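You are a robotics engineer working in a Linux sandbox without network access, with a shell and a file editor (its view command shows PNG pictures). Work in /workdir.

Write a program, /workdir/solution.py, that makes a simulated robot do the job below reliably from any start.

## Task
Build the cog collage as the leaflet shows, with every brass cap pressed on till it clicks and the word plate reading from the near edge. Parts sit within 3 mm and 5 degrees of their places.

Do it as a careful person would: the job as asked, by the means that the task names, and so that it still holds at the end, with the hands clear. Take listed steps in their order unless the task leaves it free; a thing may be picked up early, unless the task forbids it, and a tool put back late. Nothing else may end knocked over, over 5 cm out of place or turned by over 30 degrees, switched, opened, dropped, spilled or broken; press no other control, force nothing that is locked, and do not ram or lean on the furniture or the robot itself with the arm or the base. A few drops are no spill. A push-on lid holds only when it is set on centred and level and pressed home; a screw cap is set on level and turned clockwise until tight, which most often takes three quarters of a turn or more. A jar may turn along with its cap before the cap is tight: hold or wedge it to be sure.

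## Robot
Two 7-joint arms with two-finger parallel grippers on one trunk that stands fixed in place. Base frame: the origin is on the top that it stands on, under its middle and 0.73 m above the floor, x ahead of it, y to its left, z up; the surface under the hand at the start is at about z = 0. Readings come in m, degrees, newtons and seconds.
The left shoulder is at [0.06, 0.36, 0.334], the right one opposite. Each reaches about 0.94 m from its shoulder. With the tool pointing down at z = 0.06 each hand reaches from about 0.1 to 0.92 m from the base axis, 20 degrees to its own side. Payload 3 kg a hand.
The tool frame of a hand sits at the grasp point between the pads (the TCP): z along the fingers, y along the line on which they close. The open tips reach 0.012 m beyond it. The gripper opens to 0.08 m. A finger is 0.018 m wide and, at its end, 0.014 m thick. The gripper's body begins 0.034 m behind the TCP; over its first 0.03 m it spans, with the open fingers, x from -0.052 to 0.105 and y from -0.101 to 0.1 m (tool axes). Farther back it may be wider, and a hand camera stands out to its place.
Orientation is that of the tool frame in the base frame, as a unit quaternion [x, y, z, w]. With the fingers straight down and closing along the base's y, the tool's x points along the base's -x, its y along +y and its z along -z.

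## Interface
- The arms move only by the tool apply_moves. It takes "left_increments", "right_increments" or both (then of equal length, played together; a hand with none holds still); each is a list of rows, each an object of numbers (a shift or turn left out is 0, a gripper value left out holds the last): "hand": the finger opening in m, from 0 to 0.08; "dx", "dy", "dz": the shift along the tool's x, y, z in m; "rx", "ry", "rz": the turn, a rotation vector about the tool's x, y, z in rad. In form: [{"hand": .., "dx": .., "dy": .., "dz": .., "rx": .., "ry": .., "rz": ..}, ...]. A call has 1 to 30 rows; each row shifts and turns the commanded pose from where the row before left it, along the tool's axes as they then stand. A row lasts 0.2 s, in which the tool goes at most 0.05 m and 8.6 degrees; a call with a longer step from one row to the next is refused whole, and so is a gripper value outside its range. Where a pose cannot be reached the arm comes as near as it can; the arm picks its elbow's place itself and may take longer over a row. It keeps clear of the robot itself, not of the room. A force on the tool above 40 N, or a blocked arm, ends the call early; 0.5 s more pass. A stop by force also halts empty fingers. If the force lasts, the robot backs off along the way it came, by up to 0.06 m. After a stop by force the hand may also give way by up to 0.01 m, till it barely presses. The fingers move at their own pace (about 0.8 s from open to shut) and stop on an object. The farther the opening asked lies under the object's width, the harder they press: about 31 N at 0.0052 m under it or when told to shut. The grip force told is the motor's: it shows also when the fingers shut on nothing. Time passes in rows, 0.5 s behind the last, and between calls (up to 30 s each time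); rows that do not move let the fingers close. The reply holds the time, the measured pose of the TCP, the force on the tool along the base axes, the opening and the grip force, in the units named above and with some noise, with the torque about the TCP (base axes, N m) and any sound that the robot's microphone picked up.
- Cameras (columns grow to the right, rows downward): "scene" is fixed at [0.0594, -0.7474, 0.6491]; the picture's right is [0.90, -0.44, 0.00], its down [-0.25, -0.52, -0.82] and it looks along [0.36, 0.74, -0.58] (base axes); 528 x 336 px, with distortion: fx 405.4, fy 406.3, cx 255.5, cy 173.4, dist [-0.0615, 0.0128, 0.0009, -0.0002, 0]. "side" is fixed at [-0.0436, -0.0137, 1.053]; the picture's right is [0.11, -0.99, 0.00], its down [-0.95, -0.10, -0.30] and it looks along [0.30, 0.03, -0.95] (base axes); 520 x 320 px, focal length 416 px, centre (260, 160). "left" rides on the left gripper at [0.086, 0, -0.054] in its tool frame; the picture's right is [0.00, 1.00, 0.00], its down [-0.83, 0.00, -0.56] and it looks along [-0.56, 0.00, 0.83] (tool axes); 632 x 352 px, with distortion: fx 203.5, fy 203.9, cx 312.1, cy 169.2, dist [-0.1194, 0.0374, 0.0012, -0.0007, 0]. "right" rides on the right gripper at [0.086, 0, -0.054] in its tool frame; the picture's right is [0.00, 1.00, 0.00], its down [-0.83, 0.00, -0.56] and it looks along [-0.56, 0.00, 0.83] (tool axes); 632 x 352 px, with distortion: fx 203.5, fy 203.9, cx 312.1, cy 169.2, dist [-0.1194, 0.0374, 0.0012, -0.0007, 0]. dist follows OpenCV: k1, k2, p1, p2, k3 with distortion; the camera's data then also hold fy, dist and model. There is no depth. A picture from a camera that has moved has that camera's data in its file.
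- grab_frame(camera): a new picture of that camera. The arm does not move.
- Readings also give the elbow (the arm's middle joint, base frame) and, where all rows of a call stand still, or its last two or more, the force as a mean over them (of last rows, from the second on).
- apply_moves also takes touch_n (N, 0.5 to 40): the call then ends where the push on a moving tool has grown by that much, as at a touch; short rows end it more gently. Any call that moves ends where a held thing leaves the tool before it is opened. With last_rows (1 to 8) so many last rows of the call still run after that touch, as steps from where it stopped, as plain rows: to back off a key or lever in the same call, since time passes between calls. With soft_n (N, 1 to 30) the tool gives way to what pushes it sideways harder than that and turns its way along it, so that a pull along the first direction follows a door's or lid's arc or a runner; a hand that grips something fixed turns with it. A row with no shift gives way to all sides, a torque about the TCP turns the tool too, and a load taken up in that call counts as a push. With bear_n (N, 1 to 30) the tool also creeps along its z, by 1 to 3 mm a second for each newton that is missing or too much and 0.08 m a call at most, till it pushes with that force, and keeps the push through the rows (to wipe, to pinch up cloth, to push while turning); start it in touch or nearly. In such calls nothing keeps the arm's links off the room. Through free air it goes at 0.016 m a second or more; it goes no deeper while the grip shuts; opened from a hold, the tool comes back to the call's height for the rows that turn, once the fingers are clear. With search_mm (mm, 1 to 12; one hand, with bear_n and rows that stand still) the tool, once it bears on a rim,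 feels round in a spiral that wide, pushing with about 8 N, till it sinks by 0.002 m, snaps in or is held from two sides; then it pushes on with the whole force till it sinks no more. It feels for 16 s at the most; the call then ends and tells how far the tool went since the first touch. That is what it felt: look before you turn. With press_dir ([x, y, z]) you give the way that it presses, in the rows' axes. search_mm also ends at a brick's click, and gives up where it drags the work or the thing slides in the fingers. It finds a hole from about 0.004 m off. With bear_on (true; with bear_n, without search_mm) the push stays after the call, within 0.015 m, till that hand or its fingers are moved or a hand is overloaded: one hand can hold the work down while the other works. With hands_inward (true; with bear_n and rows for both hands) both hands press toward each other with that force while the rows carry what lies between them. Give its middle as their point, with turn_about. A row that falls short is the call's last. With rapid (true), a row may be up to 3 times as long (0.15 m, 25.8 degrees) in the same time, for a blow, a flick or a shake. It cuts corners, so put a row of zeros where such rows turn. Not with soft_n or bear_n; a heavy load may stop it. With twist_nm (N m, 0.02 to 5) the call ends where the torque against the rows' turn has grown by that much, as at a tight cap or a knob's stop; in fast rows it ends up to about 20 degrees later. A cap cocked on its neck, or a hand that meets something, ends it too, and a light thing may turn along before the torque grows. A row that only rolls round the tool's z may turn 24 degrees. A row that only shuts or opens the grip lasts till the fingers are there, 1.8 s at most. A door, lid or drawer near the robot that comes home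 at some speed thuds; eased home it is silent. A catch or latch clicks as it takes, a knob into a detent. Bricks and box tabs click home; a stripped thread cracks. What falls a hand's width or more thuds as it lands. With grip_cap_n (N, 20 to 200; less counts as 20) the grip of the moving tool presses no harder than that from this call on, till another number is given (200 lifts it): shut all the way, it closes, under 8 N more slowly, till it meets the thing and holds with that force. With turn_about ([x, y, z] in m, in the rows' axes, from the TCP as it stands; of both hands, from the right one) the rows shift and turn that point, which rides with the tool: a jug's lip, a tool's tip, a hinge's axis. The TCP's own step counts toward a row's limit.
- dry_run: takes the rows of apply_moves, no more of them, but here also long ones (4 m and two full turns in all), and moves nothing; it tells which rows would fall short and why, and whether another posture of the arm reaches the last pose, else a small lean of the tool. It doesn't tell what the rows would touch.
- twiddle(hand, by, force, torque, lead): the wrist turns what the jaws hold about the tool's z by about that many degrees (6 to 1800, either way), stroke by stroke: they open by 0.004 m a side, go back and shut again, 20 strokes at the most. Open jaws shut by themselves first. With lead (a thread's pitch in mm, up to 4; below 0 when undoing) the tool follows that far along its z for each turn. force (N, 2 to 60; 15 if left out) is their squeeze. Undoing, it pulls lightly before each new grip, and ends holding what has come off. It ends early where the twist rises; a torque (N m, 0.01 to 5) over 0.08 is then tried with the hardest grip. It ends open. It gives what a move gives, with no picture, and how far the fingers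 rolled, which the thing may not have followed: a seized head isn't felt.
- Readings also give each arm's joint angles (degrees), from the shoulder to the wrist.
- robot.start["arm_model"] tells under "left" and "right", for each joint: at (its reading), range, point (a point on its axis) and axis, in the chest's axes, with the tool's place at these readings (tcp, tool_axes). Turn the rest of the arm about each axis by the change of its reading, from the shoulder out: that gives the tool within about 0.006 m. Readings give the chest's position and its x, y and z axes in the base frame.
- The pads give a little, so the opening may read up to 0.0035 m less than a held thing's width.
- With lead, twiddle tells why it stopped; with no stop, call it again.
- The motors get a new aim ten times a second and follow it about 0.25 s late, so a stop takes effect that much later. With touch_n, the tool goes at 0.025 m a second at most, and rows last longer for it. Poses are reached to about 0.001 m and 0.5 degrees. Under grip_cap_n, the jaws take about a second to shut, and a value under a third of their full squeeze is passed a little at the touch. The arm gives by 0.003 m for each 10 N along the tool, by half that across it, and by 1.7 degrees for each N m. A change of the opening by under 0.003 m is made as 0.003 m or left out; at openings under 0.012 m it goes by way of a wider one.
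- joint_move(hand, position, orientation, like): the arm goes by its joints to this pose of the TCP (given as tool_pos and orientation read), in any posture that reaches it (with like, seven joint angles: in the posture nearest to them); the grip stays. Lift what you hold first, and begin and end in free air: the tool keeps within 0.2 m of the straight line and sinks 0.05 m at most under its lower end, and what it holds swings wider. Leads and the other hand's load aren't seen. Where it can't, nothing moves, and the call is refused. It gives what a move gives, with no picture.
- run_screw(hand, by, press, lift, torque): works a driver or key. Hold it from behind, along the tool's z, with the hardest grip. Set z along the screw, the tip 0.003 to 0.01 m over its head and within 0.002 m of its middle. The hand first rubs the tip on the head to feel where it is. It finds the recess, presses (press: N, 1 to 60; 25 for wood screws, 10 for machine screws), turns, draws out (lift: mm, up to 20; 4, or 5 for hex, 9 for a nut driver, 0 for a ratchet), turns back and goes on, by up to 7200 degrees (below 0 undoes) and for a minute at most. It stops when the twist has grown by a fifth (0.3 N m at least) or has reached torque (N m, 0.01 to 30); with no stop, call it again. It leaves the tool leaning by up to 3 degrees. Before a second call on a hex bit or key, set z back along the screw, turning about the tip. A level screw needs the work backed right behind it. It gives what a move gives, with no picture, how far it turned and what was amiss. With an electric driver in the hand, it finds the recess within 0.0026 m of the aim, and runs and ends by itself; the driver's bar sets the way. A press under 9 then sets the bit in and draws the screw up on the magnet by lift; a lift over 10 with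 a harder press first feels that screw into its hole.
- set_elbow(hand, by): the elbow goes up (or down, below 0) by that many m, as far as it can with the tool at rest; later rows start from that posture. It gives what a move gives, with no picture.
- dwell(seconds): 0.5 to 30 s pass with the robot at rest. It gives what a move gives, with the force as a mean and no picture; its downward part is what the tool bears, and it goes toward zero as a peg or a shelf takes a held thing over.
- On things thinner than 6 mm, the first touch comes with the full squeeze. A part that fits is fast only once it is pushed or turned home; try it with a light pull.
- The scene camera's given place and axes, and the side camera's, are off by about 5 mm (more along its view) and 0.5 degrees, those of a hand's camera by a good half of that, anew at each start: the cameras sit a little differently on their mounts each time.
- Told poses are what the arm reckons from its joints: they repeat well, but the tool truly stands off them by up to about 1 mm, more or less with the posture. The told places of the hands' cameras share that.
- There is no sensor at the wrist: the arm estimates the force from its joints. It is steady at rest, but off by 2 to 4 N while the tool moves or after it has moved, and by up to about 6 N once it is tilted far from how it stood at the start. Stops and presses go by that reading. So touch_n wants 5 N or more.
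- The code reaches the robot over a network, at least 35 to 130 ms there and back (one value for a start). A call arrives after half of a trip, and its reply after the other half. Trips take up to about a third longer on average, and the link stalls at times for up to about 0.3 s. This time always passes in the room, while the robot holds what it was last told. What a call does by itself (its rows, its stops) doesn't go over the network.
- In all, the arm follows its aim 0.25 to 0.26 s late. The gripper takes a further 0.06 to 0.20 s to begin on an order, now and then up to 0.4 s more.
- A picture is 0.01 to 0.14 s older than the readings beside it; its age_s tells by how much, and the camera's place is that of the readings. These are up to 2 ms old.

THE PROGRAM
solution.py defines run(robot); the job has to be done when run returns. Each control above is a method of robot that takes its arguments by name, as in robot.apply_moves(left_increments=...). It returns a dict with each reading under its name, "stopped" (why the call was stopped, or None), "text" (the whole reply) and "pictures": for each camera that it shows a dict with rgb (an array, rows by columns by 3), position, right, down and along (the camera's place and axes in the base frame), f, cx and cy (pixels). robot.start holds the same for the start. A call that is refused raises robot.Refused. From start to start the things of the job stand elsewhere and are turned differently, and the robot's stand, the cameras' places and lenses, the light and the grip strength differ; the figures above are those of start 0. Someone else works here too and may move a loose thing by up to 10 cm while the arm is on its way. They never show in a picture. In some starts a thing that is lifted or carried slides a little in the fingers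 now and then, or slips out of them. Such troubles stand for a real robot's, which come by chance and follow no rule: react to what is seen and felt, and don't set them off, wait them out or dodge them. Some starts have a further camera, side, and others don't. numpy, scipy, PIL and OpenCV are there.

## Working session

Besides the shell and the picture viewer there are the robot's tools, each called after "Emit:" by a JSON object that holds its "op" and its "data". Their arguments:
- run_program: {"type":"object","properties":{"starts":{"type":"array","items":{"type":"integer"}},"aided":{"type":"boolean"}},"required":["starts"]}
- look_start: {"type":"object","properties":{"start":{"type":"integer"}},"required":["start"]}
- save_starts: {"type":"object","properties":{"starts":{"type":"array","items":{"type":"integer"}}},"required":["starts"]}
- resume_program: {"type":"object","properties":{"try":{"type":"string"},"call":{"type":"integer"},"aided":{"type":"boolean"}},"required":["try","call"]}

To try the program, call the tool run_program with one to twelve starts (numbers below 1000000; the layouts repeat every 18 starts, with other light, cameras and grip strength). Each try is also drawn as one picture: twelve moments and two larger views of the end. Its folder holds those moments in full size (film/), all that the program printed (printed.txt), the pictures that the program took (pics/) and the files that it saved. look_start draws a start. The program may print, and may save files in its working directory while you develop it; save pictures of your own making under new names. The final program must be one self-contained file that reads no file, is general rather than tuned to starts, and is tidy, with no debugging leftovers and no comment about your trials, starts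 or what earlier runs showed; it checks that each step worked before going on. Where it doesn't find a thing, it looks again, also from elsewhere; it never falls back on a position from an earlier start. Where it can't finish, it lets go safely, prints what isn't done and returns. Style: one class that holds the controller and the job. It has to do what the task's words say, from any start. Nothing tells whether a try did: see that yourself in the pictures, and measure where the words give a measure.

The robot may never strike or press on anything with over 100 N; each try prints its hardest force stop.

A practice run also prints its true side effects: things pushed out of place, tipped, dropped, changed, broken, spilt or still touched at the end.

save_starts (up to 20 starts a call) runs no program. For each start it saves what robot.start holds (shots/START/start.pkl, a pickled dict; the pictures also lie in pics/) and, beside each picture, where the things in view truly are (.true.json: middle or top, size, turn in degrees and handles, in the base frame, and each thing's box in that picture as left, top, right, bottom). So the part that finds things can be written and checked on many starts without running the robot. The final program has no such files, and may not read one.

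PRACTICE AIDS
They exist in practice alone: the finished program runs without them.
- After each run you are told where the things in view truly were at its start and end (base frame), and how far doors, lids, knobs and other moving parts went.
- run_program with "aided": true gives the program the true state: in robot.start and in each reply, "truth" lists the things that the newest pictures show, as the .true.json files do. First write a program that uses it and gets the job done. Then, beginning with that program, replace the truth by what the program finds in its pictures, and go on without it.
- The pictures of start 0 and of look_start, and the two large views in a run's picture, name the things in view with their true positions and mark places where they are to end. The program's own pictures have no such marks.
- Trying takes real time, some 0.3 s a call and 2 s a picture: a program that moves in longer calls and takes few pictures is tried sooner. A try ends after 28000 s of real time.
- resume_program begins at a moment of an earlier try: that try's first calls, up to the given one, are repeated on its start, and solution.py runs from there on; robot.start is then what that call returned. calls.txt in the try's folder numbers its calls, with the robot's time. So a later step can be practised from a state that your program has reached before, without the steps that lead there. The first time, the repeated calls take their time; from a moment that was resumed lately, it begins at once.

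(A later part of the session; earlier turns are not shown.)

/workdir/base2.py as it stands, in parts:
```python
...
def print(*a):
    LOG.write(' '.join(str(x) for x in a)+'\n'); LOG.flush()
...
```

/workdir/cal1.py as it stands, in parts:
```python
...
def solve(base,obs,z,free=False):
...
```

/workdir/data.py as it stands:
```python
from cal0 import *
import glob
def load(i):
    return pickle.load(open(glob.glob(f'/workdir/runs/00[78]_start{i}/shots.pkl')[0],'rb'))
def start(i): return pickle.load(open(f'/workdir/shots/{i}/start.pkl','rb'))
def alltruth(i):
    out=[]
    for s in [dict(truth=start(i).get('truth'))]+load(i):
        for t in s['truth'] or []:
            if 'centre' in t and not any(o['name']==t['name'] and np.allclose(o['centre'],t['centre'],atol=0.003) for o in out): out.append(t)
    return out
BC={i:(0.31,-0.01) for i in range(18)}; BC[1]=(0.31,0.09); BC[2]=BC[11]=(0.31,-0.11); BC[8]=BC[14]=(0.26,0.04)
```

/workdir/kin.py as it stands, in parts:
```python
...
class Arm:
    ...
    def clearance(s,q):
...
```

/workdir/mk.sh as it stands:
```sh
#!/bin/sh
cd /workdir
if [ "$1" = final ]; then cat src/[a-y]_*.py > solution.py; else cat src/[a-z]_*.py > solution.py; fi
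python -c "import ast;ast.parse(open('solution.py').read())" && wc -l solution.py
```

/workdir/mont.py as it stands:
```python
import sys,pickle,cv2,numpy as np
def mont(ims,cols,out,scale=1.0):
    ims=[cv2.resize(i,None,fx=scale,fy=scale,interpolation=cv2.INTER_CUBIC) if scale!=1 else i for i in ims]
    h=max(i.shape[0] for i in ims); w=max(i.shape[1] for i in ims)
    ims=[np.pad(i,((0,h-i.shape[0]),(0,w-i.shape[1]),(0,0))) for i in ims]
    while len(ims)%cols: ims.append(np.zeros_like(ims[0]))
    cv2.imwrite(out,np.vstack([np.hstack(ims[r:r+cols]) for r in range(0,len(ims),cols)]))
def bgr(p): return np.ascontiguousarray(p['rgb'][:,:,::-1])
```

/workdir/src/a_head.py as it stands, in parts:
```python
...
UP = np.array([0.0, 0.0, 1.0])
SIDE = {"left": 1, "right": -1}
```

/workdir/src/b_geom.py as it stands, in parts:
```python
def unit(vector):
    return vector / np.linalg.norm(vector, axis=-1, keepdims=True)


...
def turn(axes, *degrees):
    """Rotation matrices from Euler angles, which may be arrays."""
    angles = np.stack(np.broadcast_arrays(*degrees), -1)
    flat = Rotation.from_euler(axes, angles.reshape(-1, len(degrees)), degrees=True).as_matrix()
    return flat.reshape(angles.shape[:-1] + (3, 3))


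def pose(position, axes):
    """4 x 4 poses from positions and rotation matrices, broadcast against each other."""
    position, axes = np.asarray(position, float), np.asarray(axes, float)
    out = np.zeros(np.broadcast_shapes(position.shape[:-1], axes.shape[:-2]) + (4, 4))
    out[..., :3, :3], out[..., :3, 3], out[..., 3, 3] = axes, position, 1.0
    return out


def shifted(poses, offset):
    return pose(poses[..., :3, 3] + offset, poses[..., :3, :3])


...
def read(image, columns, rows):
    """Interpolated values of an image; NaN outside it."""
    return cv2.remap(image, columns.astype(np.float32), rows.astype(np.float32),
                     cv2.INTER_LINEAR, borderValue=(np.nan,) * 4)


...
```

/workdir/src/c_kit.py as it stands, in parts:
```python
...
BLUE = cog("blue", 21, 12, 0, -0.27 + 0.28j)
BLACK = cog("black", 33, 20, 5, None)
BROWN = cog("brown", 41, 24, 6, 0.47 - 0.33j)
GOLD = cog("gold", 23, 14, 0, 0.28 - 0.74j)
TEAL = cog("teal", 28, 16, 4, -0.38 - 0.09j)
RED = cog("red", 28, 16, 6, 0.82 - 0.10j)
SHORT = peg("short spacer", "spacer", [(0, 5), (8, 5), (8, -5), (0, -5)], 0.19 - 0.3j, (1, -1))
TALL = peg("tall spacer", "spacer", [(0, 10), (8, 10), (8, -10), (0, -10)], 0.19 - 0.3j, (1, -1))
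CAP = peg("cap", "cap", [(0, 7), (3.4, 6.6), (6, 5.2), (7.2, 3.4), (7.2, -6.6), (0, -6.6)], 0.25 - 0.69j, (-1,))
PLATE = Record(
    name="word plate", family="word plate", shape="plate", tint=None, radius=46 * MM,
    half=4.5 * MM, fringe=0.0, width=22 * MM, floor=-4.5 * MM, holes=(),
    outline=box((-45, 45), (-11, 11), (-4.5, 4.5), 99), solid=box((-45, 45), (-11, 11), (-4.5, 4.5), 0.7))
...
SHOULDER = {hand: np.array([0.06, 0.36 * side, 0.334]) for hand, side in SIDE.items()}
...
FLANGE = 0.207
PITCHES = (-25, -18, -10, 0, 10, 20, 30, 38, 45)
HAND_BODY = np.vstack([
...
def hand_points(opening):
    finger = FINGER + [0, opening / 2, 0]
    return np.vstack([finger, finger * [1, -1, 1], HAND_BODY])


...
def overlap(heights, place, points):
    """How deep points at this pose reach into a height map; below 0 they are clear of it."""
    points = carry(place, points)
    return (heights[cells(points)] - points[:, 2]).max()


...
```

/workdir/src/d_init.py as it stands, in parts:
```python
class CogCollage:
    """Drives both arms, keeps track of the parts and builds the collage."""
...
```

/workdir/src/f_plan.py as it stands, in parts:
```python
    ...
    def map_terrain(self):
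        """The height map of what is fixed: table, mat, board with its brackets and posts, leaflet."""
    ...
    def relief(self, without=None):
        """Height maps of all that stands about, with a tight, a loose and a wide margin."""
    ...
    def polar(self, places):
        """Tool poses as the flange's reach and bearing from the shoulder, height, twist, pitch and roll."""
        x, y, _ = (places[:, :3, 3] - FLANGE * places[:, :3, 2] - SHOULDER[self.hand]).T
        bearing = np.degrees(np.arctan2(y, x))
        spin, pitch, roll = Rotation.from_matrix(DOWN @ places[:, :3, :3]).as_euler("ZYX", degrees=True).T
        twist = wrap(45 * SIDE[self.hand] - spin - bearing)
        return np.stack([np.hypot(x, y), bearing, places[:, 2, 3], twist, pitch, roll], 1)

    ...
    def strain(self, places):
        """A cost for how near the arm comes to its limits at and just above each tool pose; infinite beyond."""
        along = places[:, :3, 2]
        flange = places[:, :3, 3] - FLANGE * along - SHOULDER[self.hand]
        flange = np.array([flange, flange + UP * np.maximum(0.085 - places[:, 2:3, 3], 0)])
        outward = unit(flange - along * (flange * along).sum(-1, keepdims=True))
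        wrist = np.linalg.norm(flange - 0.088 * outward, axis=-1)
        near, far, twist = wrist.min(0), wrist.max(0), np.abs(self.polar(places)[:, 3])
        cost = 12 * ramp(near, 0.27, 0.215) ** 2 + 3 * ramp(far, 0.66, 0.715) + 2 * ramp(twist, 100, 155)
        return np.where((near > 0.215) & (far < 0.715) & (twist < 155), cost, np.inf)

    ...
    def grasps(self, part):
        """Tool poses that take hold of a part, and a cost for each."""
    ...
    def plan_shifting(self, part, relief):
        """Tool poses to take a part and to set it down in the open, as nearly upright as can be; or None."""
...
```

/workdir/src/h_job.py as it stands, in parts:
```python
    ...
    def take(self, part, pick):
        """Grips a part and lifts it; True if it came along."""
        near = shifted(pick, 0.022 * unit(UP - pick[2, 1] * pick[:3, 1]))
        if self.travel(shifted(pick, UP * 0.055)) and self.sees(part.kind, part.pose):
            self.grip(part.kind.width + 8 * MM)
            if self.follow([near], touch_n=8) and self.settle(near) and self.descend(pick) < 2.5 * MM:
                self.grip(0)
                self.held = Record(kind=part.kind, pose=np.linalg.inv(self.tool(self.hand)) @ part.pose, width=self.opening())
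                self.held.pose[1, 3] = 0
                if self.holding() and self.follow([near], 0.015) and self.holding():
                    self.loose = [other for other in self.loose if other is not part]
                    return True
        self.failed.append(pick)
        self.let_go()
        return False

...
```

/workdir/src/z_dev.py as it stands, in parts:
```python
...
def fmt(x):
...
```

```bash
cd /workdir && cat src/e_see.py; cat t9.py; cat off.py | head -80
```

```text
    # ---------------------------------------------------------------- the board and the mat

    def photo(self):
        """A picture by the working hand, with the gripper blanked out."""
        hand = self.hand
        picture = self.robot.grab_frame(camera=hand)["pictures"][hand]
        axes = np.stack([picture[axis] for axis in ("right", "down", "along")], 1)
        axes = Rotation.from_matrix(axes).as_matrix() @ CAMERA[:3, :3].T
        tool = pose(self.state[hand + "_tool_pos"], axes)
        view = Record(
            hand=hand, told=tool @ CAMERA, camera=tool @ CAMERA @ self.mount[hand],
            colour=np.log(picture["rgb"].astype(np.float32) + 8), bare=None,
            lens=np.float32([picture["f"], picture.get("fy", picture["f"]), picture["cx"], picture["cy"],
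                             *picture.get("dist", np.zeros(5))]))
        hidden = np.zeros(view.colour.shape[:2], np.uint8)
        hidden[-50:] = 1
        for side in (1, -1):
            finger = (FINGER[FINGER[:, 2] > -30 * MM] + [0, self.opening() / 2, 0]) * [1, side, 1]
            pixels = np.int32(np.stack(project(view, carry(tool, finger)), 1))
            cv2.fillConvexPoly(hidden, cv2.convexHull(pixels), 1)
        margin = 5 if hand in self.board else 21
        view.colour[cv2.dilate(hidden, np.ones((margin, margin))) > 0] = np.nan
        if self.mat is not None:
            self.balance(view)
        return view

    def balance(self, view):
        """Makes a view's colours relative to the mat's grey."""
        spots = grid(*[np.arange(low + 0.01, high - 0.01, 0.008) for low, high in self.mat.T])
        beside = (np.abs(spots[..., :2]) > BOARD_SIZE[:2] / 2 + 0.03).any(-1)
        colours = sample(view, carry(self.frame, spots - UP * BOARD_SIZE[2]))[beside]
        if np.isfinite(colours[:, 0]).sum() > 40 or view.hand not in self.grey:
            self.grey[view.hand] = np.nan_to_num(np.nanmedian(colours, 0), nan=np.nanmedian(view.colour))
        view.colour -= self.grey[view.hand]

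    def find_board(self, views):
        """The pose of the large warm-coloured oblong, or None."""
        points = grid(np.arange(0.1, 0.65, 2 * MM), np.arange(-0.5, 0.5, 2 * MM), 0.02)
        warmth = [sample(view, points) @ [1, 0, -1] for view in views]
        warmth = blend([image - np.nanpercentile(image, 25) for image in warmth], steepness(views, points))
        warm = cv2.morphologyEx(np.uint8(blur(warmth, 1.5) > 0.2), cv2.MORPH_OPEN, np.ones((9, 9)))
        count, labels = cv2.connectedComponents(warm)
        for label in range(1, count):
            (x, y), size, angle = cv2.minAreaRect(points[labels == label][:, :2].astype(np.float32))
            if np.allclose(sorted(size), BOARD_SIZE[:2] + 0.015, atol=0.035):
                return pose([x, y, 0.02], turn("z", wrap(angle + 90 * (size[0] > size[1]), 180)))
        return None

    def calibrate(self, views, board):
        """Finds how the camera sits on the hand, and the board's height, from the board's print."""
        step = 0.5 * MM
        xs, ys = [np.arange(4 * MM - size / 2, size / 2 - 4 * MM, step) for size in BOARD_SIZE[:2]]
        spots = grid(np.arange(20, len(ys) - 20, 18), np.arange(20, len(xs) - 20, 18))
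        spots = spots[..., :2].reshape(-1, 2).astype(np.float32)
        guess = np.r_[np.zeros(6), board[2, 3]]

        def mount(values):
            return pose(values[:3], Rotation.from_rotvec(values[3:6]).as_matrix())

        def scatter(values, sights, good):
            cameras = [view.told @ mount(values) for view in views]
            hits = np.array([on_level(camera[:3, 3], carry(camera, sight), values[6])
                             for camera, sight in zip(cameras, sights)])[..., :2]
            middle = (hits * good[..., None]).sum(0) / np.maximum(good.sum(0), 1)[:, None]
            height = np.mean([camera[2, 3] - values[6] for camera in cameras])
            return (hits - middle)[good].ravel() / height / 0.002

        for repeat in range(3):
            sheets = [sample(view, carry(board, grid(xs, ys)))[..., 1:].mean(-1) for view in views]
            sheets = [np.where(np.isfinite(sheet), blur(sheet, 1.5) - blur(sheet, 10), 0) for sheet in sheets]
            sheets = [np.uint8(np.clip(128 + 300 * sheet, 0, 255)) for sheet in sheets]
            pattern = np.uint8(np.median(sheets, 0)) if repeat else sheets[0]
            sights, good = [], []
            for view, sheet in zip(views, sheets):
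                found = cv2.calcOpticalFlowPyrLK(pattern, sheet, spots, None, winSize=(25, 25), maxLevel=2)[0]
                good.append([np.corrcoef(cv2.getRectSubPix(pattern, (25, 25), a.tolist()).ravel(),
                                         cv2.getRectSubPix(sheet, (25, 25), b.tolist()).ravel())[0, 1] > 0.9
                             for a, b in zip(spots, np.clip(found, 0, spots.max(0) + 15))])
                points = np.c_[xs[0] + found[:, 1] * step, ys[0] + found[:, 0] * step, 0 * found[:, 0]]
                sights.append(carry(np.linalg.inv(view.camera) @ board, points))
            good = np.array(good) & (np.sum(good, 0) >= 3)
            if good.sum() < 100:
                return None
            guess = least_squares(scatter, guess, loss="soft_l1", x_scale=MM, args=(sights, good)).x
            board = pose([*board[:2, 3], guess[6]], board[:3, :3])
            self.mount[self.hand] = mount(guess)
            for view in views:
                view.camera = view.told @ mount(guess)
        return board

    def find_posts(self, views, board):
        """The board's exact pose, from what stands out of its print; None if the posts are not seen."""
        step = 0.5 * MM
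        xs, ys = [np.arange(-size / 2 - 0.015, size / 2 + 0.015, step) for size in BOARD_SIZE[:2]]
        points = carry(board, grid(xs, ys))
        sheets = np.array([sample(view, points) for view in views])
        for _ in range(2):
            bare = median(sheets)
            sheets = np.array([sheet - lighting(sheet - bare) for sheet in sheets])
        bare = median(sheets)
        self.bare[self.hand] = Record(colour=bare, points=points, step=step,
                                      corner=board @ pose([xs[0], ys[0], 0], np.eye(3)))
        brass = [blur(ramp((sheet - bare) @ [0.5, 0.5, -1], 0.05, 0.4), 3.5) for sheet in sheets]
        shafts = np.array([(x, y, z) for x, y, height in POSTS.values()
                           for z in np.arange(3 * MM, height - 2 * MM, MM)])

        def moved(values):
            return board @ pose(values * [1, 1, 0], turn("z", values[..., 2]))

        def score(values, _=None):
            posts = carry(moved(values), shafts)
            return np.mean([np.nan_to_num(self.on_print(image, view, posts)).mean(-1)
                            for view, image in zip(views, brass)], 0)

        best = climb(score, [0, 0, 0], [4 * MM, 4 * MM, 1.0], 18, 400)
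        return moved(best) if score(best[None])[0] > 0.25 else None

    def on_print(self, image, view, points):
        """Reads an image of the board's top where it lies behind the points."""
        bare = self.bare[view.hand]
        behind = carry(np.linalg.inv(bare.corner), on_level(view.camera[:3, 3], points, bare.corner[2, 3]))
        return read(image, behind[..., 1] / bare.step, behind[..., 0] / bare.step)

    def find_mat(self, views):
        """The mat's limits in the board's frame: where it gives way to the warmer table."""
        limits = np.zeros((2, 2))
        for axis, (row, sign) in product((0, 1), enumerate((-1, 1))):
            outward = np.arange(BOARD_SIZE[axis] / 2 + 0.015, 0.6 if axis else 0.3, MM)
            along = np.arange(*limits[:, 0], 0.005) if axis else np.linspace(0.24, 0.38, 30) * np.resize([1, -1], 30)
            points = carry(self.frame, grid(sign * outward, along, -BOARD_SIZE[2])[..., [axis, 1 - axis, 2]])
            warmth = blend([sample(view, points) @ [1, 0, -1] for view in views], steepness(views, points))
            warmth = median(warmth.T)
            table = np.nan_to_num(np.clip(warmth - np.nanmedian(warmth[:15]), 0, 0.11) - 0.055)
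            limits[row, axis] = sign * outward[np.argmin(np.cumsum(table))]
        return limits

    def ground(self, points):
        """The height of the board, the mat or the table under the points."""
        local = carry(np.linalg.inv(self.frame), points)[..., :2]
        on_mat = ((local > self.mat[0]) & (local < self.mat[1])).all(-1)
        on_board = (np.abs(local) < BOARD_SIZE[:2] / 2).all(-1)
        return np.where(on_board, self.frame[2, 3], on_mat * (self.frame[2, 3] - BOARD_SIZE[2]))

    # ---------------------------------------------------------------- finding parts

    def appearance(self, view, points):
        """Lightness and tint of a view at the points, and whether they differ from the bare board."""
        bare = self.bare[view.hand]
        if view.bare is None:
            view.bare = bare.colour + lighting(sample(view, bare.points) - bare.colour)
        colour = sample(view, points)
        red, green, blue = cv2.split(colour)
        change = np.max(cv2.split(np.abs(colour - self.on_print(view.bare, view, points))), 0)
        return Record(light=(red + green + blue) / 3, tint=red - green + 1j * (blue - green),
                      new=np.nan_to_num(ramp(change, 0.08, 0.25), nan=1.0))

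    def spot_parts(self, views):
        """Rough poses of the parts that are not on their seats, largest kinds first."""
        step = 2 * MM
        xs, ys = [np.arange(low - 0.14, high + 0.14, step) for low, high in self.mat.T]
        points = carry(self.frame, grid(xs, ys))
        points[..., 2] = self.ground(points)
        local = grid(xs, ys)[..., :2]
        free = (local[..., 0] < self.mat[1, 0] + 0.005) | (np.abs(local[..., 1]) > LEAFLET_WIDTH / 2)
        edge = (np.abs(local) - BOARD_SIZE[:2] / 2).max(-1)
        rim = (edge > -2 * MM) & (edge < 14 * MM)
        taken = [(POSTS[post][:2], 6 * MM) for post in POSTS]
        looks = [self.appearance(view, points + UP * 6 * MM) for view in views]
        weights = steepness(views, points)

        def in_sight(kind, view):
            """0 where a seated part of like colour covers the ground, else 1."""
            clear = np.ones(points.shape[:2], np.uint8)
            for seat in self.seats(True):
                if likeness(kind, Record(tint=seat.kind.tint or 0j, light=-(not seat.kind.tint), new=1)) > 0.2:
                    shadow = on_level(view.camera[:3, 3], carry(self.seat_pose(seat), seat.kind.solid), self.frame[2, 3] + 6 * MM)
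                    shadow = (carry(np.linalg.inv(self.frame), shadow)[:, :2] - local[0, 0]) / step + 0.5
                    cv2.fillConvexPoly(clear, cv2.convexHull(np.int32(shadow[:, ::-1])), 0)
            return cv2.erode(clear, np.ones((3, 3)))

        parts = []
        for kind in (BROWN, RED, TEAL, BLUE, GOLD, BLACK, PLATE, CAP, SHORT):
            wanted = sum(seat.kind.family == kind.family for seat in self.seats(False))
            if not wanted:
                continue
            like = blend([likeness(kind, look) * in_sight(kind, view) for look, view in zip(looks, views)], weights)
            like = np.float32(np.nan_to_num(like) * free * ~(rim & (kind.family in ("spacer", "word plate"))))
            for middle, radius in taken:
                like[np.linalg.norm(local - middle, axis=-1) < radius] = 0
            yaws = np.arange(0, 180, 10) if kind is PLATE else [0]
            match = np.array([cv2.filter2D(like, -1, stencil(kind, yaw, step)) for yaw in yaws])
            for doubt in self.doubts:
                if doubt.kind.family == kind.family:
                    match[:, np.linalg.norm(points - doubt.pose[:3, 3], axis=-1) < 0.015 + kind.radius] *= 0.6
            for _ in range(wanted):
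                which, row, column = np.unravel_index(match.argmax(), match.shape)
                if match.max() < 0.2:
                    break
                place = pose(points[row, column] + UP * kind.half, self.frame[:3, :3] @ turn("z", yaws[which]))
                parts.append(Record(kind=kind, pose=place, score=match.max(), hand=None))
                match[:, np.linalg.norm(local - local[row, column], axis=-1) < 1.7 * kind.radius] = 0
                for offset in np.linspace(-0.036, 0.036, 7) if kind is PLATE else [0]:
                    middle = local[row, column] + offset * turn("z", yaws[which])[:2, 0]
                    taken.append((middle, (14 * MM if kind is PLATE else kind.radius) + 5 * MM))
        return parts

    def scorer(self, kind, views, middle):
        """A function that rates poses near middle by how well their outlines fit each view."""
        step = 0.4 * MM
        ticks = np.arange(-kind.radius - 0.02, kind.radius + 0.02, step)
        normals = circle(1000, 0, 24)[:, :2]
        shares = np.array([1, 3, 5, 7])[:, None] / 8
        end_face = np.vstack([circle(1, 0, 4), circle(5.5, 0, 8)])
        crops = []
        for view in views:
            sight = middle - view.camera[:3, 3]
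            across = unit(np.cross(view.camera[:3, 1], sight))
            frame = pose(view.camera[:3, 3], np.stack([across, np.cross(unit(sight), across), unit(sight)], 1))
            look = self.appearance(view, carry(frame, grid(ticks, ticks, np.linalg.norm(sight))))
            like = likeness(kind, look)
            if not kind.tint:
                like = np.maximum(like * (kind is PLATE), np.clip(-look.light / 0.6, -0.5, 2) * look.new)
            crops.append((np.linalg.inv(frame), np.linalg.norm(sight), look.light,
                          [blur(like, sigma) + 0 * like for sigma in (4.0, 2.0, 1.0)]))

        def look_up(image, flat):
            pixels = ((flat - ticks[0]) / step).reshape(len(flat), -1, 2)
            return read(image, pixels[..., 1], pixels[..., 0]).reshape(flat.shape[:-1])

        def score(poses, progress=1.0):
            stage = min(int(progress * 3.5), 2)
            band = (3 * MM, 1.6 * MM, 0.9 * MM)[stage] + kind.fringe
            total = []
            for inverse, distance, light, likes in crops:
                local = inverse @ poses

                def flatten(points):
                    points = carry(local, points)
                    return points[..., :2] * distance / points[..., 2:]

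                flat = flatten(kind.outline)
                corners = np.take_along_axis(flat, (flat @ normals.T).argmax(1)[..., None], 1)
                sides = np.roll(corners, -1, 1) - corners
                outward = unit(sides[..., ::-1] * [1, -1] + 1e-9)[:, :, None]
                rim = corners[:, :, None] + sides[:, :, None] * shares
                contrast = look_up(likes[stage], rim - band * outward) - look_up(likes[stage], rim + band * outward)
                weight = np.linalg.norm(sides, axis=-1)[..., None] * np.isfinite(contrast)
                length = np.linalg.norm(sides, axis=-1).sum(1) * len(shares)
                value = np.nansum(np.clip(contrast, -1, 1) * weight, (1, 2))
                value /= np.maximum(weight.sum((1, 2)), 0.5 * length)
                for end in (1, -1) if kind.holes and stage == 2 else ():
                    face = look_up(light, flatten(end_face + UP * end * kind.half))
                    hole = np.nan_to_num(ramp(np.median(face[:, 4:], 1) - face[:, :4].mean(1), 0.15, 0.9))
                    value += (0.3 * hole - 0.15 if end in kind.holes else -0.2 * hole) * ramp(-end * local[:, 2, 2], 0.2, 0.5)
                total.append(value)
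            return np.array(total)
        return score

    def fit(self, kind, views, start):
        """The pose near start that fits the views best, preferring those in which a part rests."""
        score = self.scorer(kind, views, start[:3, 3])

        def refine(origin, spread, coarse=False):
            def moved(values):
                turned = Rotation.from_rotvec(values[:, 3:], degrees=True).as_matrix()
                return pose(origin[:3, 3] + values[:, :3] * MM, turned @ origin[:3, :3])
            best = climb(lambda values, progress: score(moved(values), progress if coarse else 1.0).mean(0),
                         np.zeros(6), spread, 20 if coarse else 10)
            each = score(moved(best[None]))[:, 0]
            return Record(kind=kind, pose=moved(best[None])[0], each=each, score=each.mean())

        def best_of(places):
            return places[score(places).mean(0).argmax()]

        spin = 5 * (kind is PLATE)
        if kind.shape == "peg":
            middle = refine(pose(start[:3, 3], np.eye(3)), [4, 4, 4, 0, 0, 0], True).pose[:3, 3]
            leanings = [pose(middle, turn("ZY", np.arange(0, 360, 15), tilt)) for tilt in (45, 90, 135)]
            rests = [(pose(middle, turn("y", 90 + 90 * end)), kind.half, 0) for end in kind.holes]
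            rests.append((best_of(leanings[1]), kind.radius, 8))
            free = [refine(best_of(places), [1, 1, 1, 12, 12, 12]) for places in leanings]
        else:
            free = [refine(start, [4, 4, 4, 6, 6, spin], True)]
            middle = free[0].pose[:3, 3]
            rests = [(pose(middle, tilting(free[0].pose[:3, 2], UP) @ free[0].pose[:3, :3]), kind.half, spin)]
        resting = []
        for (place, height, spin), level in product(rests, np.unique(self.ground(middle + circle(5, 0, 8)))):
            resting.append(refine(pose([*middle[:2], level + height], place[:3, :3]), [2, 2, 0, 0, 0, spin], True))
        free.append(refine(max(resting, key=lambda found: found.score).pose, [0.7, 0.7, 0.7, 5, 5, 1]))
        for found in free:
            found.score -= 0.05
        best = max(resting + free, key=lambda found: found.score)
        best.lead = best.score - max([0] + [found.score for found in resting + free
                                            if alignment(kind, found.pose[:3, 2], best.pose[:3, 2]) < 0.8])
        if len(kind.holes) == 2 and best.pose[2, 2] < 0:
            best.pose = best.pose @ pose([0, 0, 0], turn("y", 180))
        return best

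    def identify(self, part, views):
        """Fits a part to the views, telling spacers apart and finding which way it is turned."""
        kinds = (SHORT, TALL) if part.kind.family == "spacer" else (part.kind,)
        found = max((self.fit(kind, views, part.pose) for kind in kinds), key=lambda fit: fit.score)
        if found.kind is PLATE:
            points = carry(found.pose, grid(np.linspace(-30.5, 30.5, 62) * MM, np.linspace(4, -4, 8) * MM, PLATE.half))
            ink = np.nanmean([sample(view, points)[..., 0].T for view in views], 0)
            ink = np.nan_to_num((ink - np.nanmean(ink)) / np.nanstd(ink))
            forward = np.mean(ink * (WORD - WORD[::-1, ::-1]))
            found.lead = abs(forward)
            found.pose = found.pose @ pose([0, 0, 0], turn("z", 0 if forward > 0 else 180))
        elif found.kind.shape == "cog":
            found.pose = found.pose @ pose([0, 0, 0], turn("z", self.spin(found, views)))
        return found

    def spin(self, part, views):
        """How far a cog is turned in its pose: spokes lie on x, teeth a third of a pitch further."""
        kind = part.kind
        angles, trial = np.arange(360), np.arange(0, 360, 0.25)
        total = 0
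        for count, radius, lag in ((kind.teeth, kind.radius, 120), (kind.spokes, kind.radius / 2 + 2 * MM, 0)):
            points = carry(part.pose, circle(radius / MM, kind.floor / MM, 360))[None]
            like = np.nanmean([likeness(kind, self.appearance(view, points))[0] for view in views], 0)
            wave = np.nansum((like - np.nanmean(like)) * np.exp(1j * np.radians(count * angles)))
            total += bool(count) * np.cos(np.angle(wave) - np.radians(count * trial + lag))
        return trial[np.argmax(total)]
import glob,sys,os
os.chdir('/tmp'); sys.path.insert(0,'/workdir')
exec(''.join(open(f).read() for f in sorted(glob.glob('/workdir/src/[a-z]_*.py'))))
import data
warnings.simplefilter('ignore')
K={'short cog spacer':SHORT,'tall cog spacer':TALL,'brass post cap':CAP,'black word plate':PLATE,**{k.name:k for k in (BLUE,BLACK,BROWN,GOLD,TEAL,RED)}}
class Kin:
    class Refused(Exception): pass
    def __init__(s,st): s.start=st
    def dry_run(s,**k):
        assert len(list(k.values())[0])<=30; return {'text':'every row is in reach'}
for i in map(int,sys.argv[1:]):
    j=CogCollage(Kin(data.start(i)))
    j.board,j.mount,j.bare,j.mat,j.grey=pickle.load(open(f'/tmp/su{i}.pkl','rb')); j.frame=j.board['right']; j.mat=np.array([[-.114,-.399],[.194,.399]]); j.map_terrain()
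    T=[t for t in data.alltruth(i) if t['name'] in K]
    j.loose=[Record(kind=K[t['name']],pose=pose(t['centre'],turn('ZY',t['yaw'],t['tilt'] if not(t['tilt']==180 and 'spacer' in t['name']) else 0)),score=1,hand=None) for t in T]
    for p in j.loose:
        if p.pose[2,2]>0.999: p.pose[2,3]=(p.pose[2,3]-p.kind.half>0.005)*(j.frame[2,3]-0.012)+p.kind.half
    print('start',i,len(T)); t0=time.time()
    for step in j.steps:
        for seat in step:
            ps=[p for p in j.loose if p.kind is seat.kind]
            if not ps: print('  missing',seat.kind.name); seat.done=True; continue
            p=ps[0]; j.hand=j.nearer_hand(p)
            for n in range(5):
                R=j.relief(p); plan=j.plan_fitting(p,seat,R)
                if plan is not None:
                    if n and (p.kind is PLATE or j.hand!=j.nearer_hand(p)): print('  fit',j.hand[0],fmt(p),fmt(plan))
                    break
                plan=j.plan_shifting(p,R)
                if plan is not None:
                    e=plan[1]@np.linalg.inv(plan[0])@p.pose; (p.kind is PLATE or j.hand!=j.nearer_hand(p)) and print('  shift',j.hand[0],fmt(p),fmt(plan),fmt(e))
                    a=e[:3,2]; rest=UP*np.sign(a[2]) if abs(a[2])>0.75 else unit(a*[1,1,0])
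                    p.pose=pose([*e[:2,3],0.011+p.kind.half],tilting(a,rest)@e[:3,:3])
                    if len(p.kind.holes)==2 and p.pose[2,2]<0: p.pose=p.pose@pose([0,0,0],turn('y',180))
                    continue
                plan=j.plan_pushing(p,R); print('  push',j.hand[0],fmt(p),fmt(plan))
                if plan is None: j.hand='left' if j.hand=='right' else 'right'; continue
                w=plan[1,:3,3]-plan[0,:3,3]; p.pose=shifted(p.pose,w-0.003*unit(w))
            seat.done=True; j.loose=[q for q in j.loose if q is not p]
    print('  %.0fs'%(time.time()-t0))
import glob,pickle,time,sys,os
exec(''.join(open(f).read() for f in sorted(glob.glob('/workdir/src/[a-y]_*.py'))))
import data
from mont import mont
np.set_printoptions(suppress=True,linewidth=220,precision=2); warnings.simplefilter('ignore')
class Fake:
    def __init__(s,read): s.start=read
    def grab_frame(s,camera): return {'pictures':{camera:s.pic}}
def view(j,s):
    j.state=s['read']; j.hand=s['cam']; j.robot.pic=s['pic']; return j.photo()
def setup(i):
    S=data.load(i); j=CogCollage(Fake(S[0]['read']))
    V=[view(j,s) for s in S if s['tag']!='leaf']; tags=[s['tag'] for s in S if s['tag']!='leaf']
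    b=j.find_board([v for v,t in zip(V,tags) if t=='survey'])
    for h in SIDE:
        j.hand=h
        W=[v for v,t in zip(V,tags) if v.hand==h and t=='board']+[v for v,t in zip(V,tags) if v.hand==h and t=='survey'][1:]
        j.board[h]=j.find_posts(W,j.calibrate(W,b))
    for v in V: v.camera=v.told@j.mount[v.hand]
    j.frame=j.board['right']; j.mat=j.find_mat(V)
    for v in V: j.balance(v)
    return j,V,tags
NAME={'short cog spacer':'short spacer','tall cog spacer':'tall spacer','brass post cap':'cap','black word plate':'word plate'}
def match(T,p):
    T=[t for t in T if 'centre' in t and p.kind.family.split()[0] in t['name']+' word' and (p.kind.family!='word plate' or 'plate' in t['name']) and (p.kind is not BLACK or 'cog' in t['name'])]
    return min(T,key=lambda t:np.linalg.norm(t['centre']-p.pose[:3,3])) if T else None
def descr(p,t):
    tilt=np.degrees(np.arccos(np.clip(p.pose[2,2],-1,1))); yaw=np.degrees(np.arctan2(p.pose[1,0],p.pose[0,0])); k=p.kind
    per=360 if k is PLATE else 360/np.gcd(k.teeth,k.spokes) if k.shape=='cog' else 1e-3
    return '%-12s %s d%s tilt %3.0f/%3d dyaw %5.1f s%.2f lead %.2f %s'%(k.name,'' if NAME.get(t['name'],t['name'])==k.name else 'WRONG',((p.pose[:3,3]-t['centre'])*1000).round(1),tilt,t['tilt'],wrap(yaw-t['yaw'],per),p.score,getattr(p,'lead',0),getattr(p,'each',''))
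def quick(i):
    S=data.load(i); j=CogCollage(Fake(S[0]['read']))
    j.board,j.mount,j.bare,j.mat,j.grey=pickle.load(open(f'/tmp/su{i}.pkl','rb')); j.frame=j.board['right']
    return j,S
```

```bash
cd /workdir && ls /tmp/su*.pkl | wc -l; ls runs | tail -8; cat data.py; cat kin.py | head -60; OMP_NUM_THREADS=1 python t9.py 14
```

```text
18
008_start14
008_start15
008_start16
008_start17
008_start9
009_start3
010_start0
010_start7
from cal0 import *
import glob
def load(i):
    return pickle.load(open(glob.glob(f'/workdir/runs/00[78]_start{i}/shots.pkl')[0],'rb'))
def start(i): return pickle.load(open(f'/workdir/shots/{i}/start.pkl','rb'))
def alltruth(i):
    out=[]
    for s in [dict(truth=start(i).get('truth'))]+load(i):
        for t in s['truth'] or []:
            if 'centre' in t and not any(o['name']==t['name'] and np.allclose(o['centre'],t['centre'],atol=0.003) for o in out): out.append(t)
    return out
BC={i:(0.31,-0.01) for i in range(18)}; BC[1]=(0.31,0.09); BC[2]=BC[11]=(0.31,-0.11); BC[8]=BC[14]=(0.26,0.04)
import numpy as np
from scipy.spatial.transform import Rotation as Rot
class Arm:
    def __init__(s,start,h):
        m=start['arm_model'][h]; c=np.array(start['chest position'])
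        s.at=np.radians(m['at']); s.lim=np.radians(m['range'])
        s.pt=np.array(m['point'])+c; s.ax=np.array(m['axis'],float); s.ax/=np.linalg.norm(s.ax,axis=1)[:,None]
        s.tcp=np.array(m['tcp'])+c; s.R0=Rot.from_matrix(np.array(m['tool_axes']).T).as_matrix()
    def fk(s,q):
        q=np.atleast_2d(q); n=len(q)
        R=np.tile(np.eye(3),(n,1,1)); t=np.zeros((n,3)); P=[];A=[]
        for j in range(7):
            P.append(R@s.pt[j]+t); A.append(R@s.ax[j])
            Rj=Rot.from_rotvec(np.outer(q[:,j]-s.at[j],s.ax[j])).as_matrix()
            t=t+np.einsum('nij,nj->ni',R,s.pt[j]-Rj@s.pt[j]); R=R@Rj
        return R@s.tcp+t,R@s.R0,np.stack(P,1),np.stack(A,1)
    def ik(s,p,R,q,it=40):
        q=np.atleast_2d(q).copy()
        for _ in range(it):
            x,Q,P,A=s.fk(q)
            e=np.hstack([p-x,0.3*Rot.from_matrix(R@Q.transpose(0,2,1)).as_rotvec()])
            J=np.concatenate([np.cross(A,x[:,None]-P),0.3*A],2).transpose(0,2,1)
            d=np.einsum('nij,ni->nj',J,np.linalg.solve(J@J.transpose(0,2,1)+1e-4*np.eye(6),e[...,None])[...,0])
            d*=np.minimum(1,0.5/(np.abs(d).max(1,keepdims=True)+1e-9))
            q=np.clip(q+d,s.lim[:,0],s.lim[:,1])
        return q,np.linalg.norm(e,axis=1)
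    def clearance(s,q):
        x,R,P,A=s.fk(q); S=P[:,0]; W=P[:,4]; E=P[:,3]
        pts=[(W,0.055),(W+0.07*A[:,5],0.05),(W-0.07*A[:,5],0.05),(P[:,6],0.048),(P[:,6]-0.107*R[:,:,2],0.05),(P[:,6]-0.16*R[:,:,2],0.045),(0.7*W+0.3*E,0.06)]
        for a,b,c,r in [(0,0.08,-0.06,0.03),(0,-0.08,-0.06,0.03),(-0.02,0,-0.06,0.035),(0.086,0,-0.06,0.03),(0,0,0,0.02)]:
            pts.append((x+R@np.array([a,b,c]),r))
        out=[]
        for p,r in pts:
            d=p-S
            col=np.sqrt(d[:,0]**2+d[:,1]**2+np.maximum(d[:,2],0)**2)-0.07
            t=np.clip(np.einsum('ni,ni->n',d,A[:,1]),-0.07,0.07)
            sh=np.linalg.norm(d-t[:,None]*A[:,1],axis=1)-0.06
            out.append(np.minimum(col,sh)-r)
        return np.min(out,0)
    def margin(s,q):
        return np.degrees(np.minimum(q-s.lim[:,0],s.lim[:,1]-q).min(-1))
    def solve(s,p,R,n=80,seed=0):
        rng=np.random.default_rng(seed)
        q,e=s.ik(np.array(p),R,rng.uniform(s.lim[:,0],s.lim[:,1],(n,7)),50)
        return q[e<2e-4]
start 14 16
  push l capP(186.0 404.0 7.0|yaw130 tilt0) s1 None
  push r capP(186.0 404.0 7.0|yaw130 tilt0) s1 None
  push l capP(186.0 404.0 7.0|yaw130 tilt0) s1 None
  push r capP(186.0 404.0 7.0|yaw130 tilt0) s1 None
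  push l capP(186.0 404.0 7.0|yaw130 tilt0) s1 None
  push l word plateP(403.0 45.0 15.7|yaw-98 tilt0) s1 [T(426.3 41.7 25.2|-8 0 0) T(407.5 44.4 25.2|-8 0 0) T(387.2 47.2 25.2|-98 0 0)]
  fit l word plateP(387.2 47.2 15.7|yaw-98 tilt0) s1 [T(391.5 78.1 29.8|-98 -10 -0) T(202.0 43.5 41.2|-90 -10 0)]
  128s
```

```bash
cd /workdir && cat > t10.py <<'EOF'
import glob,sys,os
os.chdir('/tmp'); sys.path.insert(0,'/workdir')
exec(''.join(open(f).read() for f in sorted(glob.glob('/workdir/src/[a-z]_*.py'))))
import data, kin
warnings.simplefilter('ignore')
K={'short cog spacer':SHORT,'tall cog spacer':TALL,'brass post cap':CAP,'black word plate':PLATE,**{k.name:k for k in (BLUE,BLACK,BROWN,GOLD,TEAL,RED)}}
class Kin:
    class Refused(Exception): pass
    def __init__(s,st): s.start=st
i=14
j=CogCollage(Kin(data.start(i)))
j.board,j.mount,j.bare,j.mat,j.grey=pickle.load(open(f'/tmp/su{i}.pkl','rb')); j.frame=j.board['right']; j.mat=np.array([[-.114,-.399],[.194,.399]]); j.map_terrain()
T=[t for t in data.alltruth(i) if t['name'] in K]
for t in T: print(t['name'],t['centre'],t['tilt'])
print(j.frame[:3,3])
j.loose=[Record(kind=K[t['name']],pose=pose(t['centre'],turn('ZY',t['yaw'],t['tilt'])),score=1,hand=None) for t in T if 'cap' in t['name']]
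p=min(j.loose,key=lambda p:np.linalg.norm(p.pose[:2,3]-[.186,.404]))
R=j.relief(p)
for h in SIDE:
    j.hand=h; A=kin.Arm(data.start(i),h)
    picks,cost=j.grasps(p)
    ov=np.array([overlap(R.tight,q,hand_points(p.kind.width+.008)) for q in picks])
    st=j.strain(picks)
    al=picks[:,:3,2]; fl=picks[:,:3,3]-FLANGE*al-SHOULDER[h]
    fl=np.array([fl,fl+UP*np.maximum(0.085-picks[:,2:3,3],0)])
    out=unit(fl-al*(fl*al).sum(-1,keepdims=True)); w=np.linalg.norm(fl-0.088*out,axis=-1)
    print(h,'clear',(ov<0).sum(),'strain ok',np.isfinite(st).sum())
    idx=np.where(ov<0)[0]; idx=idx[np.argsort(-w[1][idx] if h=='left' else w[0][idx])][:8]
    for k in idx: print(fmt(picks[k]),w[:,k].round(3),j.polar(picks[k][None])[0,3].round(),st[k],ov[k].round(4))
    idx=np.where(np.isfinite(st))[0]; idx=idx[np.argsort(ov[idx])][:5]
    for k in idx: print(' ok:',fmt(picks[k]),w[:,k].round(3),j.polar(picks[k][None])[0,3].round(),st[k],ov[k].round(4))
print(data.start(i)['arm_model']['left']['range'])
EOF
OMP_NUM_THREADS=1 python t10.py
```

```text
brown cog [0.362, -0.208, 0.018] 0
black cog [0.151, 0.209, 0.018] 0
blue cog [0.316, 0.241, 0.018] 0
teal cog [0.129, -0.212, 0.014] 15
short cog spacer [0.444, -0.057, 0.016] 0
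gold cog [0.346, 0.172, 0.018] 0
short cog spacer [0.401, -0.071, 0.016] 0
red cog [0.299, -0.353, 0.018] 0
tall cog spacer [0.437, -0.307, 0.021] 0
black word plate [0.403, 0.045, 0.016] 0
brass post cap [0.186, 0.404, 0.007] 0
brass post cap [0.216, 0.254, 0.018] 0
brass post cap [0.271, 0.355, 0.018] 0
brass post cap [0.326, -0.293, 0.018] 0
brass post cap [0.36, -0.37, 0.018] 0
brass post cap [0.394, -0.324, 0.018] 0
[ 0.26 -0.01  0.02]
left clear 26 strain ok 36
T(190.7 412.2 18.7|60 45 0) [0.23 0.21] 64.0 inf -0.0017
T(190.7 412.2 17.2|60 45 0) [0.23 0.21] 64.0 inf -0.0002
T(190.7 412.2 20.4|60 45 0) [0.23 0.21] 64.0 inf -0.0034
T(188.4 413.1 18.7|75 45 0) [0.22 0.2 ] 71.0 inf -0.0034
T(188.4 413.1 20.4|75 45 0) [0.22 0.2 ] 71.0 inf -0.0051
T(188.4 413.1 17.2|75 45 0) [0.22 0.2 ] 71.0 inf -0.0019
T(187.3 408.8 17.2|75 45 0) [0.22 0.19] 71.0 inf -0.0018
T(187.3 408.8 18.7|75 45 0) [0.22 0.19] 71.0 inf -0.0033
 ok: T(192.7 410.7 20.4|45 45 0) [0.24 0.22] 57.0 8.859343281876676 0.0045
 ok: T(190.9 404.0 20.4|-0 45 0) [0.24 0.22] 36.0 9.208121711294135 0.0061
 ok: T(190.8 405.3 20.4|15 45 0) [0.25 0.23] 43.0 7.686744555316628 0.0061
 ok: T(186.4 404.0 20.4|-0 45 0) [0.24 0.22] 36.0 10.957592425560408 0.0061
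 ok: T(186.4 404.1 20.4|15 45 0) [0.24 0.22] 43.0 9.30937626518664 0.0061
right clear 26 strain ok 1024
T(187.9 411.2 20.3|-105 -25 0) [0.79 0.79] 130.0 inf -0.0051
T(187.9 411.2 18.6|-105 -25 0) [0.79 0.79] 130.0 inf -0.0034
T(187.9 411.2 17.1|-105 -25 0) [0.79 0.79] 130.0 inf -0.0019
T(186.9 407.4 20.5|75 30 0) [0.81 0.81] -50.0 inf -0.0018
T(186.9 407.4 18.8|75 30 0) [0.81 0.81] -50.0 inf -0.0001
T(188.1 411.7 20.5|75 30 0) [0.81 0.81] -50.0 inf -0.0051
T(188.1 411.7 18.8|75 30 0) [0.81 0.81] -50.0 inf -0.0034
T(188.1 411.7 17.3|75 30 0) [0.81 0.81] -50.0 inf -0.0019
 ok: T(195.1 401.6 20.4|-15 45 -0) [0.7  0.69] -129.0 3.503202365741653 0.0061
 ok: T(183.7 404.0 19.8|180 -18 0) [0.71 0.7 ] 59.0 2.5979945882176323 0.0061
 ok: T(184.5 404.0 20.3|180 -25 0) [0.71 0.71] 61.0 2.9927311017759757 0.0061
 ok: T(188.2 404.0 19.8|180 -18 0) [0.71 0.7 ] 59.0 2.6558878716063985 0.0061
 ok: T(192.7 404.0 19.8|180 -18 0) [0.71 0.7 ] 59.0 2.7151067714972834 0.0061
[[-164.0, 164.0], [-99.0, 99.0], [-164.0, 164.0], [6.0, 174.0], [-164.0, 164.0], [-33.0, 179.0], [-209.0, 119.0]]
```

```bash
cd /workdir && ls shots/14/pics; ls v | head -30
```

```text
000_left.json
000_left.png
000_left.true.json
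000_right.json
000_right.png
000_right.true.json
000_scene.json
000_scene.png
000_scene.true.json
000_side.json
000_side.png
000_side.true.json
a.png
b.png
left0.png
left1.png
right0.png
right1.png
scene0.png
scene1.png
side0.png
side1.png
```

```bash
cd /workdir && sed -i 's/PITCHES = (-25, -18, -10, 0, 10, 20, 30, 38, 45)/PITCHES = (-25, -18, -10, 0, 10, 20, 30, 38, 45, 52)/' src/c_kit.py && sed -i 's/np.maximum(0.085 - places/np.maximum(0.07 - places/' src/f_plan.py && sed -i 's/self.travel(shifted(pick, UP \* 0.055))/self.travel(shifted(pick, UP * 0.045))/' src/h_job.py && sed -i 's/0.085-picks/0.07-picks/' t10.py && cat >> t10.py <<'EOF'
j.hand='left'; A=kin.Arm(data.start(i),'left')
plan=j.plan_shifting.__func__
class K2(Kin):
    def dry_run(s,**k): return {'text':'every row is in reach'}
j.robot=K2(data.start(i))
pl=j.plan_shifting(p,R); print(fmt(pl))
for T in (pl[0],shifted(pl[0],UP*0.05)):
    q=A.solve(T[:3,3],T[:3,:3],200); q=q[np.argsort(np.abs(q[:,2]))][:4]
    print(np.degrees(q).round(),A.clearance(q).round(3))
EOF
OMP_NUM_THREADS=1 python t10.py | tail -42 | grep -v '^ ok\|^T(.*0.[78]'
```

```text
brass post cap [0.326, -0.293, 0.018] 0
brass post cap [0.36, -0.37, 0.018] 0
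brass post cap [0.394, -0.324, 0.018] 0
[ 0.26 -0.01  0.02]
left clear 36 strain ok 114
T(191.0 412.7 18.4|60 52 0) [0.26 0.24] 63.0 3.2912722994707355 -0.0021
T(191.0 412.7 16.9|60 52 0) [0.26 0.24] 63.0 3.2912722994707355 -0.0006
right clear 36 strain ok 1105
[[-164.0, 164.0], [-99.0, 99.0], [-164.0, 164.0], [6.0, 174.0], [-164.0, 164.0], [-33.0, 179.0], [-209.0, 119.0]]
[T(187.4 409.3 18.4|75 52 -0) T(391.8 317.8 29.7|30 52 0)]
[[-42.  19.  -1. 167.  35.  47.  -5.]
 [-54.  19.   8. 167.  30.  45.  -1.]
 [-56.  19.  10. 167.  29.  45.  -0.]
 [-59.  19.  13. 168.  27.  44.   1.]] [0.03 0.03 0.03 0.03]
[[-42.   5.  -4. 171.  28.  56.   2.]
 [-55.   5.   9. 171.  27.  55.   3.]
 [-59.   5.  13. 171.  27.  55.   3.]
 [-62.   5.  16. 171.  26.  55.   4.]] [0.03 0.03 0.03 0.03]
```

```bash
cd /workdir && ./mk.sh
```

```text
1261 solution.py
```

Emit:
{"op": "run_program", "data": {"starts": [0,7], "aided": true}}

```text
start 0: the program ran to its end; ended at 1203 s after 750 calls; force stops 0; side effects: none; picture: runs/011_start0/film.png
truly, at the start (base frame, m): brown cog middle [0.41, -0.225, 0.018], turned -90.0 degrees; black cog middle [0.215, 0.237, 0.018], turned 89.0 degrees; blue cog middle [0.395, 0.29, 0.018], turned -56.0 degrees; teal cog middle [0.233, -0.208, 0.018], turned 140.0 degrees; short cog spacer middle [0.423, -0.014, 0.016], turned 143.0 degrees; gold cog middle [0.437, 0.199, 0.018], turned -115.0 degrees; short cog spacer middle [0.465, -0.068, 0.016], turned 51.0 degrees; red cog middle [0.334, -0.323, 0.018], turned -62.0 degrees; tall cog spacer middle [0.306, -0.169, 0.021], turned 144.0 degrees; black word plate middle [0.456, 0.082, 0.016], turned 56.0 degrees; brass post cap middle [0.254, 0.433, 0.007], turned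 -105.0 degrees; brass post cap middle [0.286, 0.28, 0.018], turned -172.0 degrees; brass post cap middle [0.338, 0.337, 0.018], turned -58.0 degrees; brass post cap middle [0.392, -0.331, 0.018], turned -88.0 degrees; brass post cap middle [0.434, -0.387, 0.018], turned -73.0 degrees; brass post cap middle [0.501, -0.322, 0.018], turned -147.0 degrees
truly, at the end (base frame, m): brown cog middle [0.333, 0.062, 0.03], turned -90.0 degrees; black cog middle [0.34, -0.049, 0.03], turned 55.0 degrees; blue cog middle [0.295, -0.095, 0.03], turned -119.0 degrees; teal cog middle [0.354, 0.003, 0.04], turned -179.0 degrees; short cog spacer middle [0.359, -0.094, 0.028], turned 144.0 degrees; gold cog middle [0.358, -0.094, 0.04], turned -142.0 degrees; short cog spacer middle [0.355, 0.003, 0.028], turned 111.0 degrees; red cog middle [0.308, 0.008, 0.05], turned -90.0 degrees; tall cog spacer middle [0.309, 0.008, 0.033], turned 159.0 degrees; black word plate middle [0.456, 0.082, 0.016], turned 56.0 degrees; brass post cap middle [0.333, 0.062, 0.045], turned -152.0 degrees; brass post cap middle [0.355, 0.004, 0.055], turned 158.0 degrees; brass post cap middle [0.309, 0.008, 0.065], turned -103.0 degrees; brass post cap middle [0.295, -0.094, 0.045], turned -43.0 degrees; brass post cap middle [0.359, -0.094, 0.055], turned -28.0 degrees; brass post cap middle [0.341, -0.048, 0.045], turned -102.0 degrees
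Not done: the word plate is not on the left pin and right pin post.
real 990s cpu 95s sim 1203s calls 750 pics 171

start 7: the program ran to its end; ended at 1031 s after 685 calls; force stops 0; side effects: none; picture: runs/011_start7/film.png
truly, at the start (base frame, m): brown cog middle [0.41, -0.225, 0.018], turned -90.0 degrees; black cog middle [0.217, 0.178, 0.018], turned 169.0 degrees; blue cog middle [0.412, 0.265, 0.018], turned 106.0 degrees; teal cog middle [0.187, -0.189, 0.016], turned 28.0 degrees; short cog spacer middle [0.489, -0.077, 0.016], turned -146.0 degrees; gold cog middle [0.439, 0.173, 0.018], turned -98.0 degrees; short cog spacer middle [0.387, 0.141, 0.016], turned 123.0 degrees; red cog middle [0.325, -0.35, 0.018], turned 141.0 degrees; tall cog spacer middle [0.493, -0.324, 0.021], turned 130.0 degrees; black word plate middle [0.455, 0.06, 0.016], turned -86.0 degrees; brass post cap middle [0.197, 0.36, 0.018], turned -137.0 degrees; brass post cap middle [0.187, 0.289, 0.007], turned 90.0 degrees; brass post cap middle [0.354, 0.356, 0.018], turned -26.0 degrees; brass post cap middle [0.416, -0.288, 0.018], turned 77.0 degrees; brass post cap middle [0.41, -0.37, 0.018], turned -90.0 degrees; brass post cap middle [0.482, -0.27, 0.018], turned -143.0 degrees
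truly, at the end (base frame, m): brown cog middle [0.333, 0.063, 0.03], turned -90.0 degrees; black cog middle [0.34, -0.047, 0.03], turned -162.0 degrees; blue cog middle [0.295, -0.093, 0.03], turned 60.0 degrees; teal cog middle [0.354, 0.005, 0.04], turned -89.0 degrees; short cog spacer middle [0.358, -0.093, 0.028], turned -29.0 degrees; gold cog middle [0.358, -0.093, 0.04], turned -116.0 degrees; short cog spacer middle [0.354, 0.005, 0.028], turned 124.0 degrees; red cog middle [0.308, 0.008, 0.05], turned -89.0 degrees; tall cog spacer middle [0.308, 0.009, 0.033], turned -140.0 degrees; black word plate middle [0.436, -0.208, 0.016], turned -90.0 degrees; brass post cap middle [0.354, 0.005, 0.055], turned 178.0 degrees; brass post cap middle [0.308, 0.008, 0.065], turned 141.0 degrees; brass post cap middle [0.332, 0.062, 0.045], turned -43.0 degrees; brass post cap middle [0.294, -0.094, 0.045], turned 122.0 degrees; brass post cap middle [0.358, -0.093, 0.055], turned -45.0 degrees; brass post cap middle [0.34, -0.048, 0.045], turned -113.0 degrees
Not done: the word plate is not on the left pin and right pin post.
real 894s cpu 89s sim 1031s calls 685 pics 142
```

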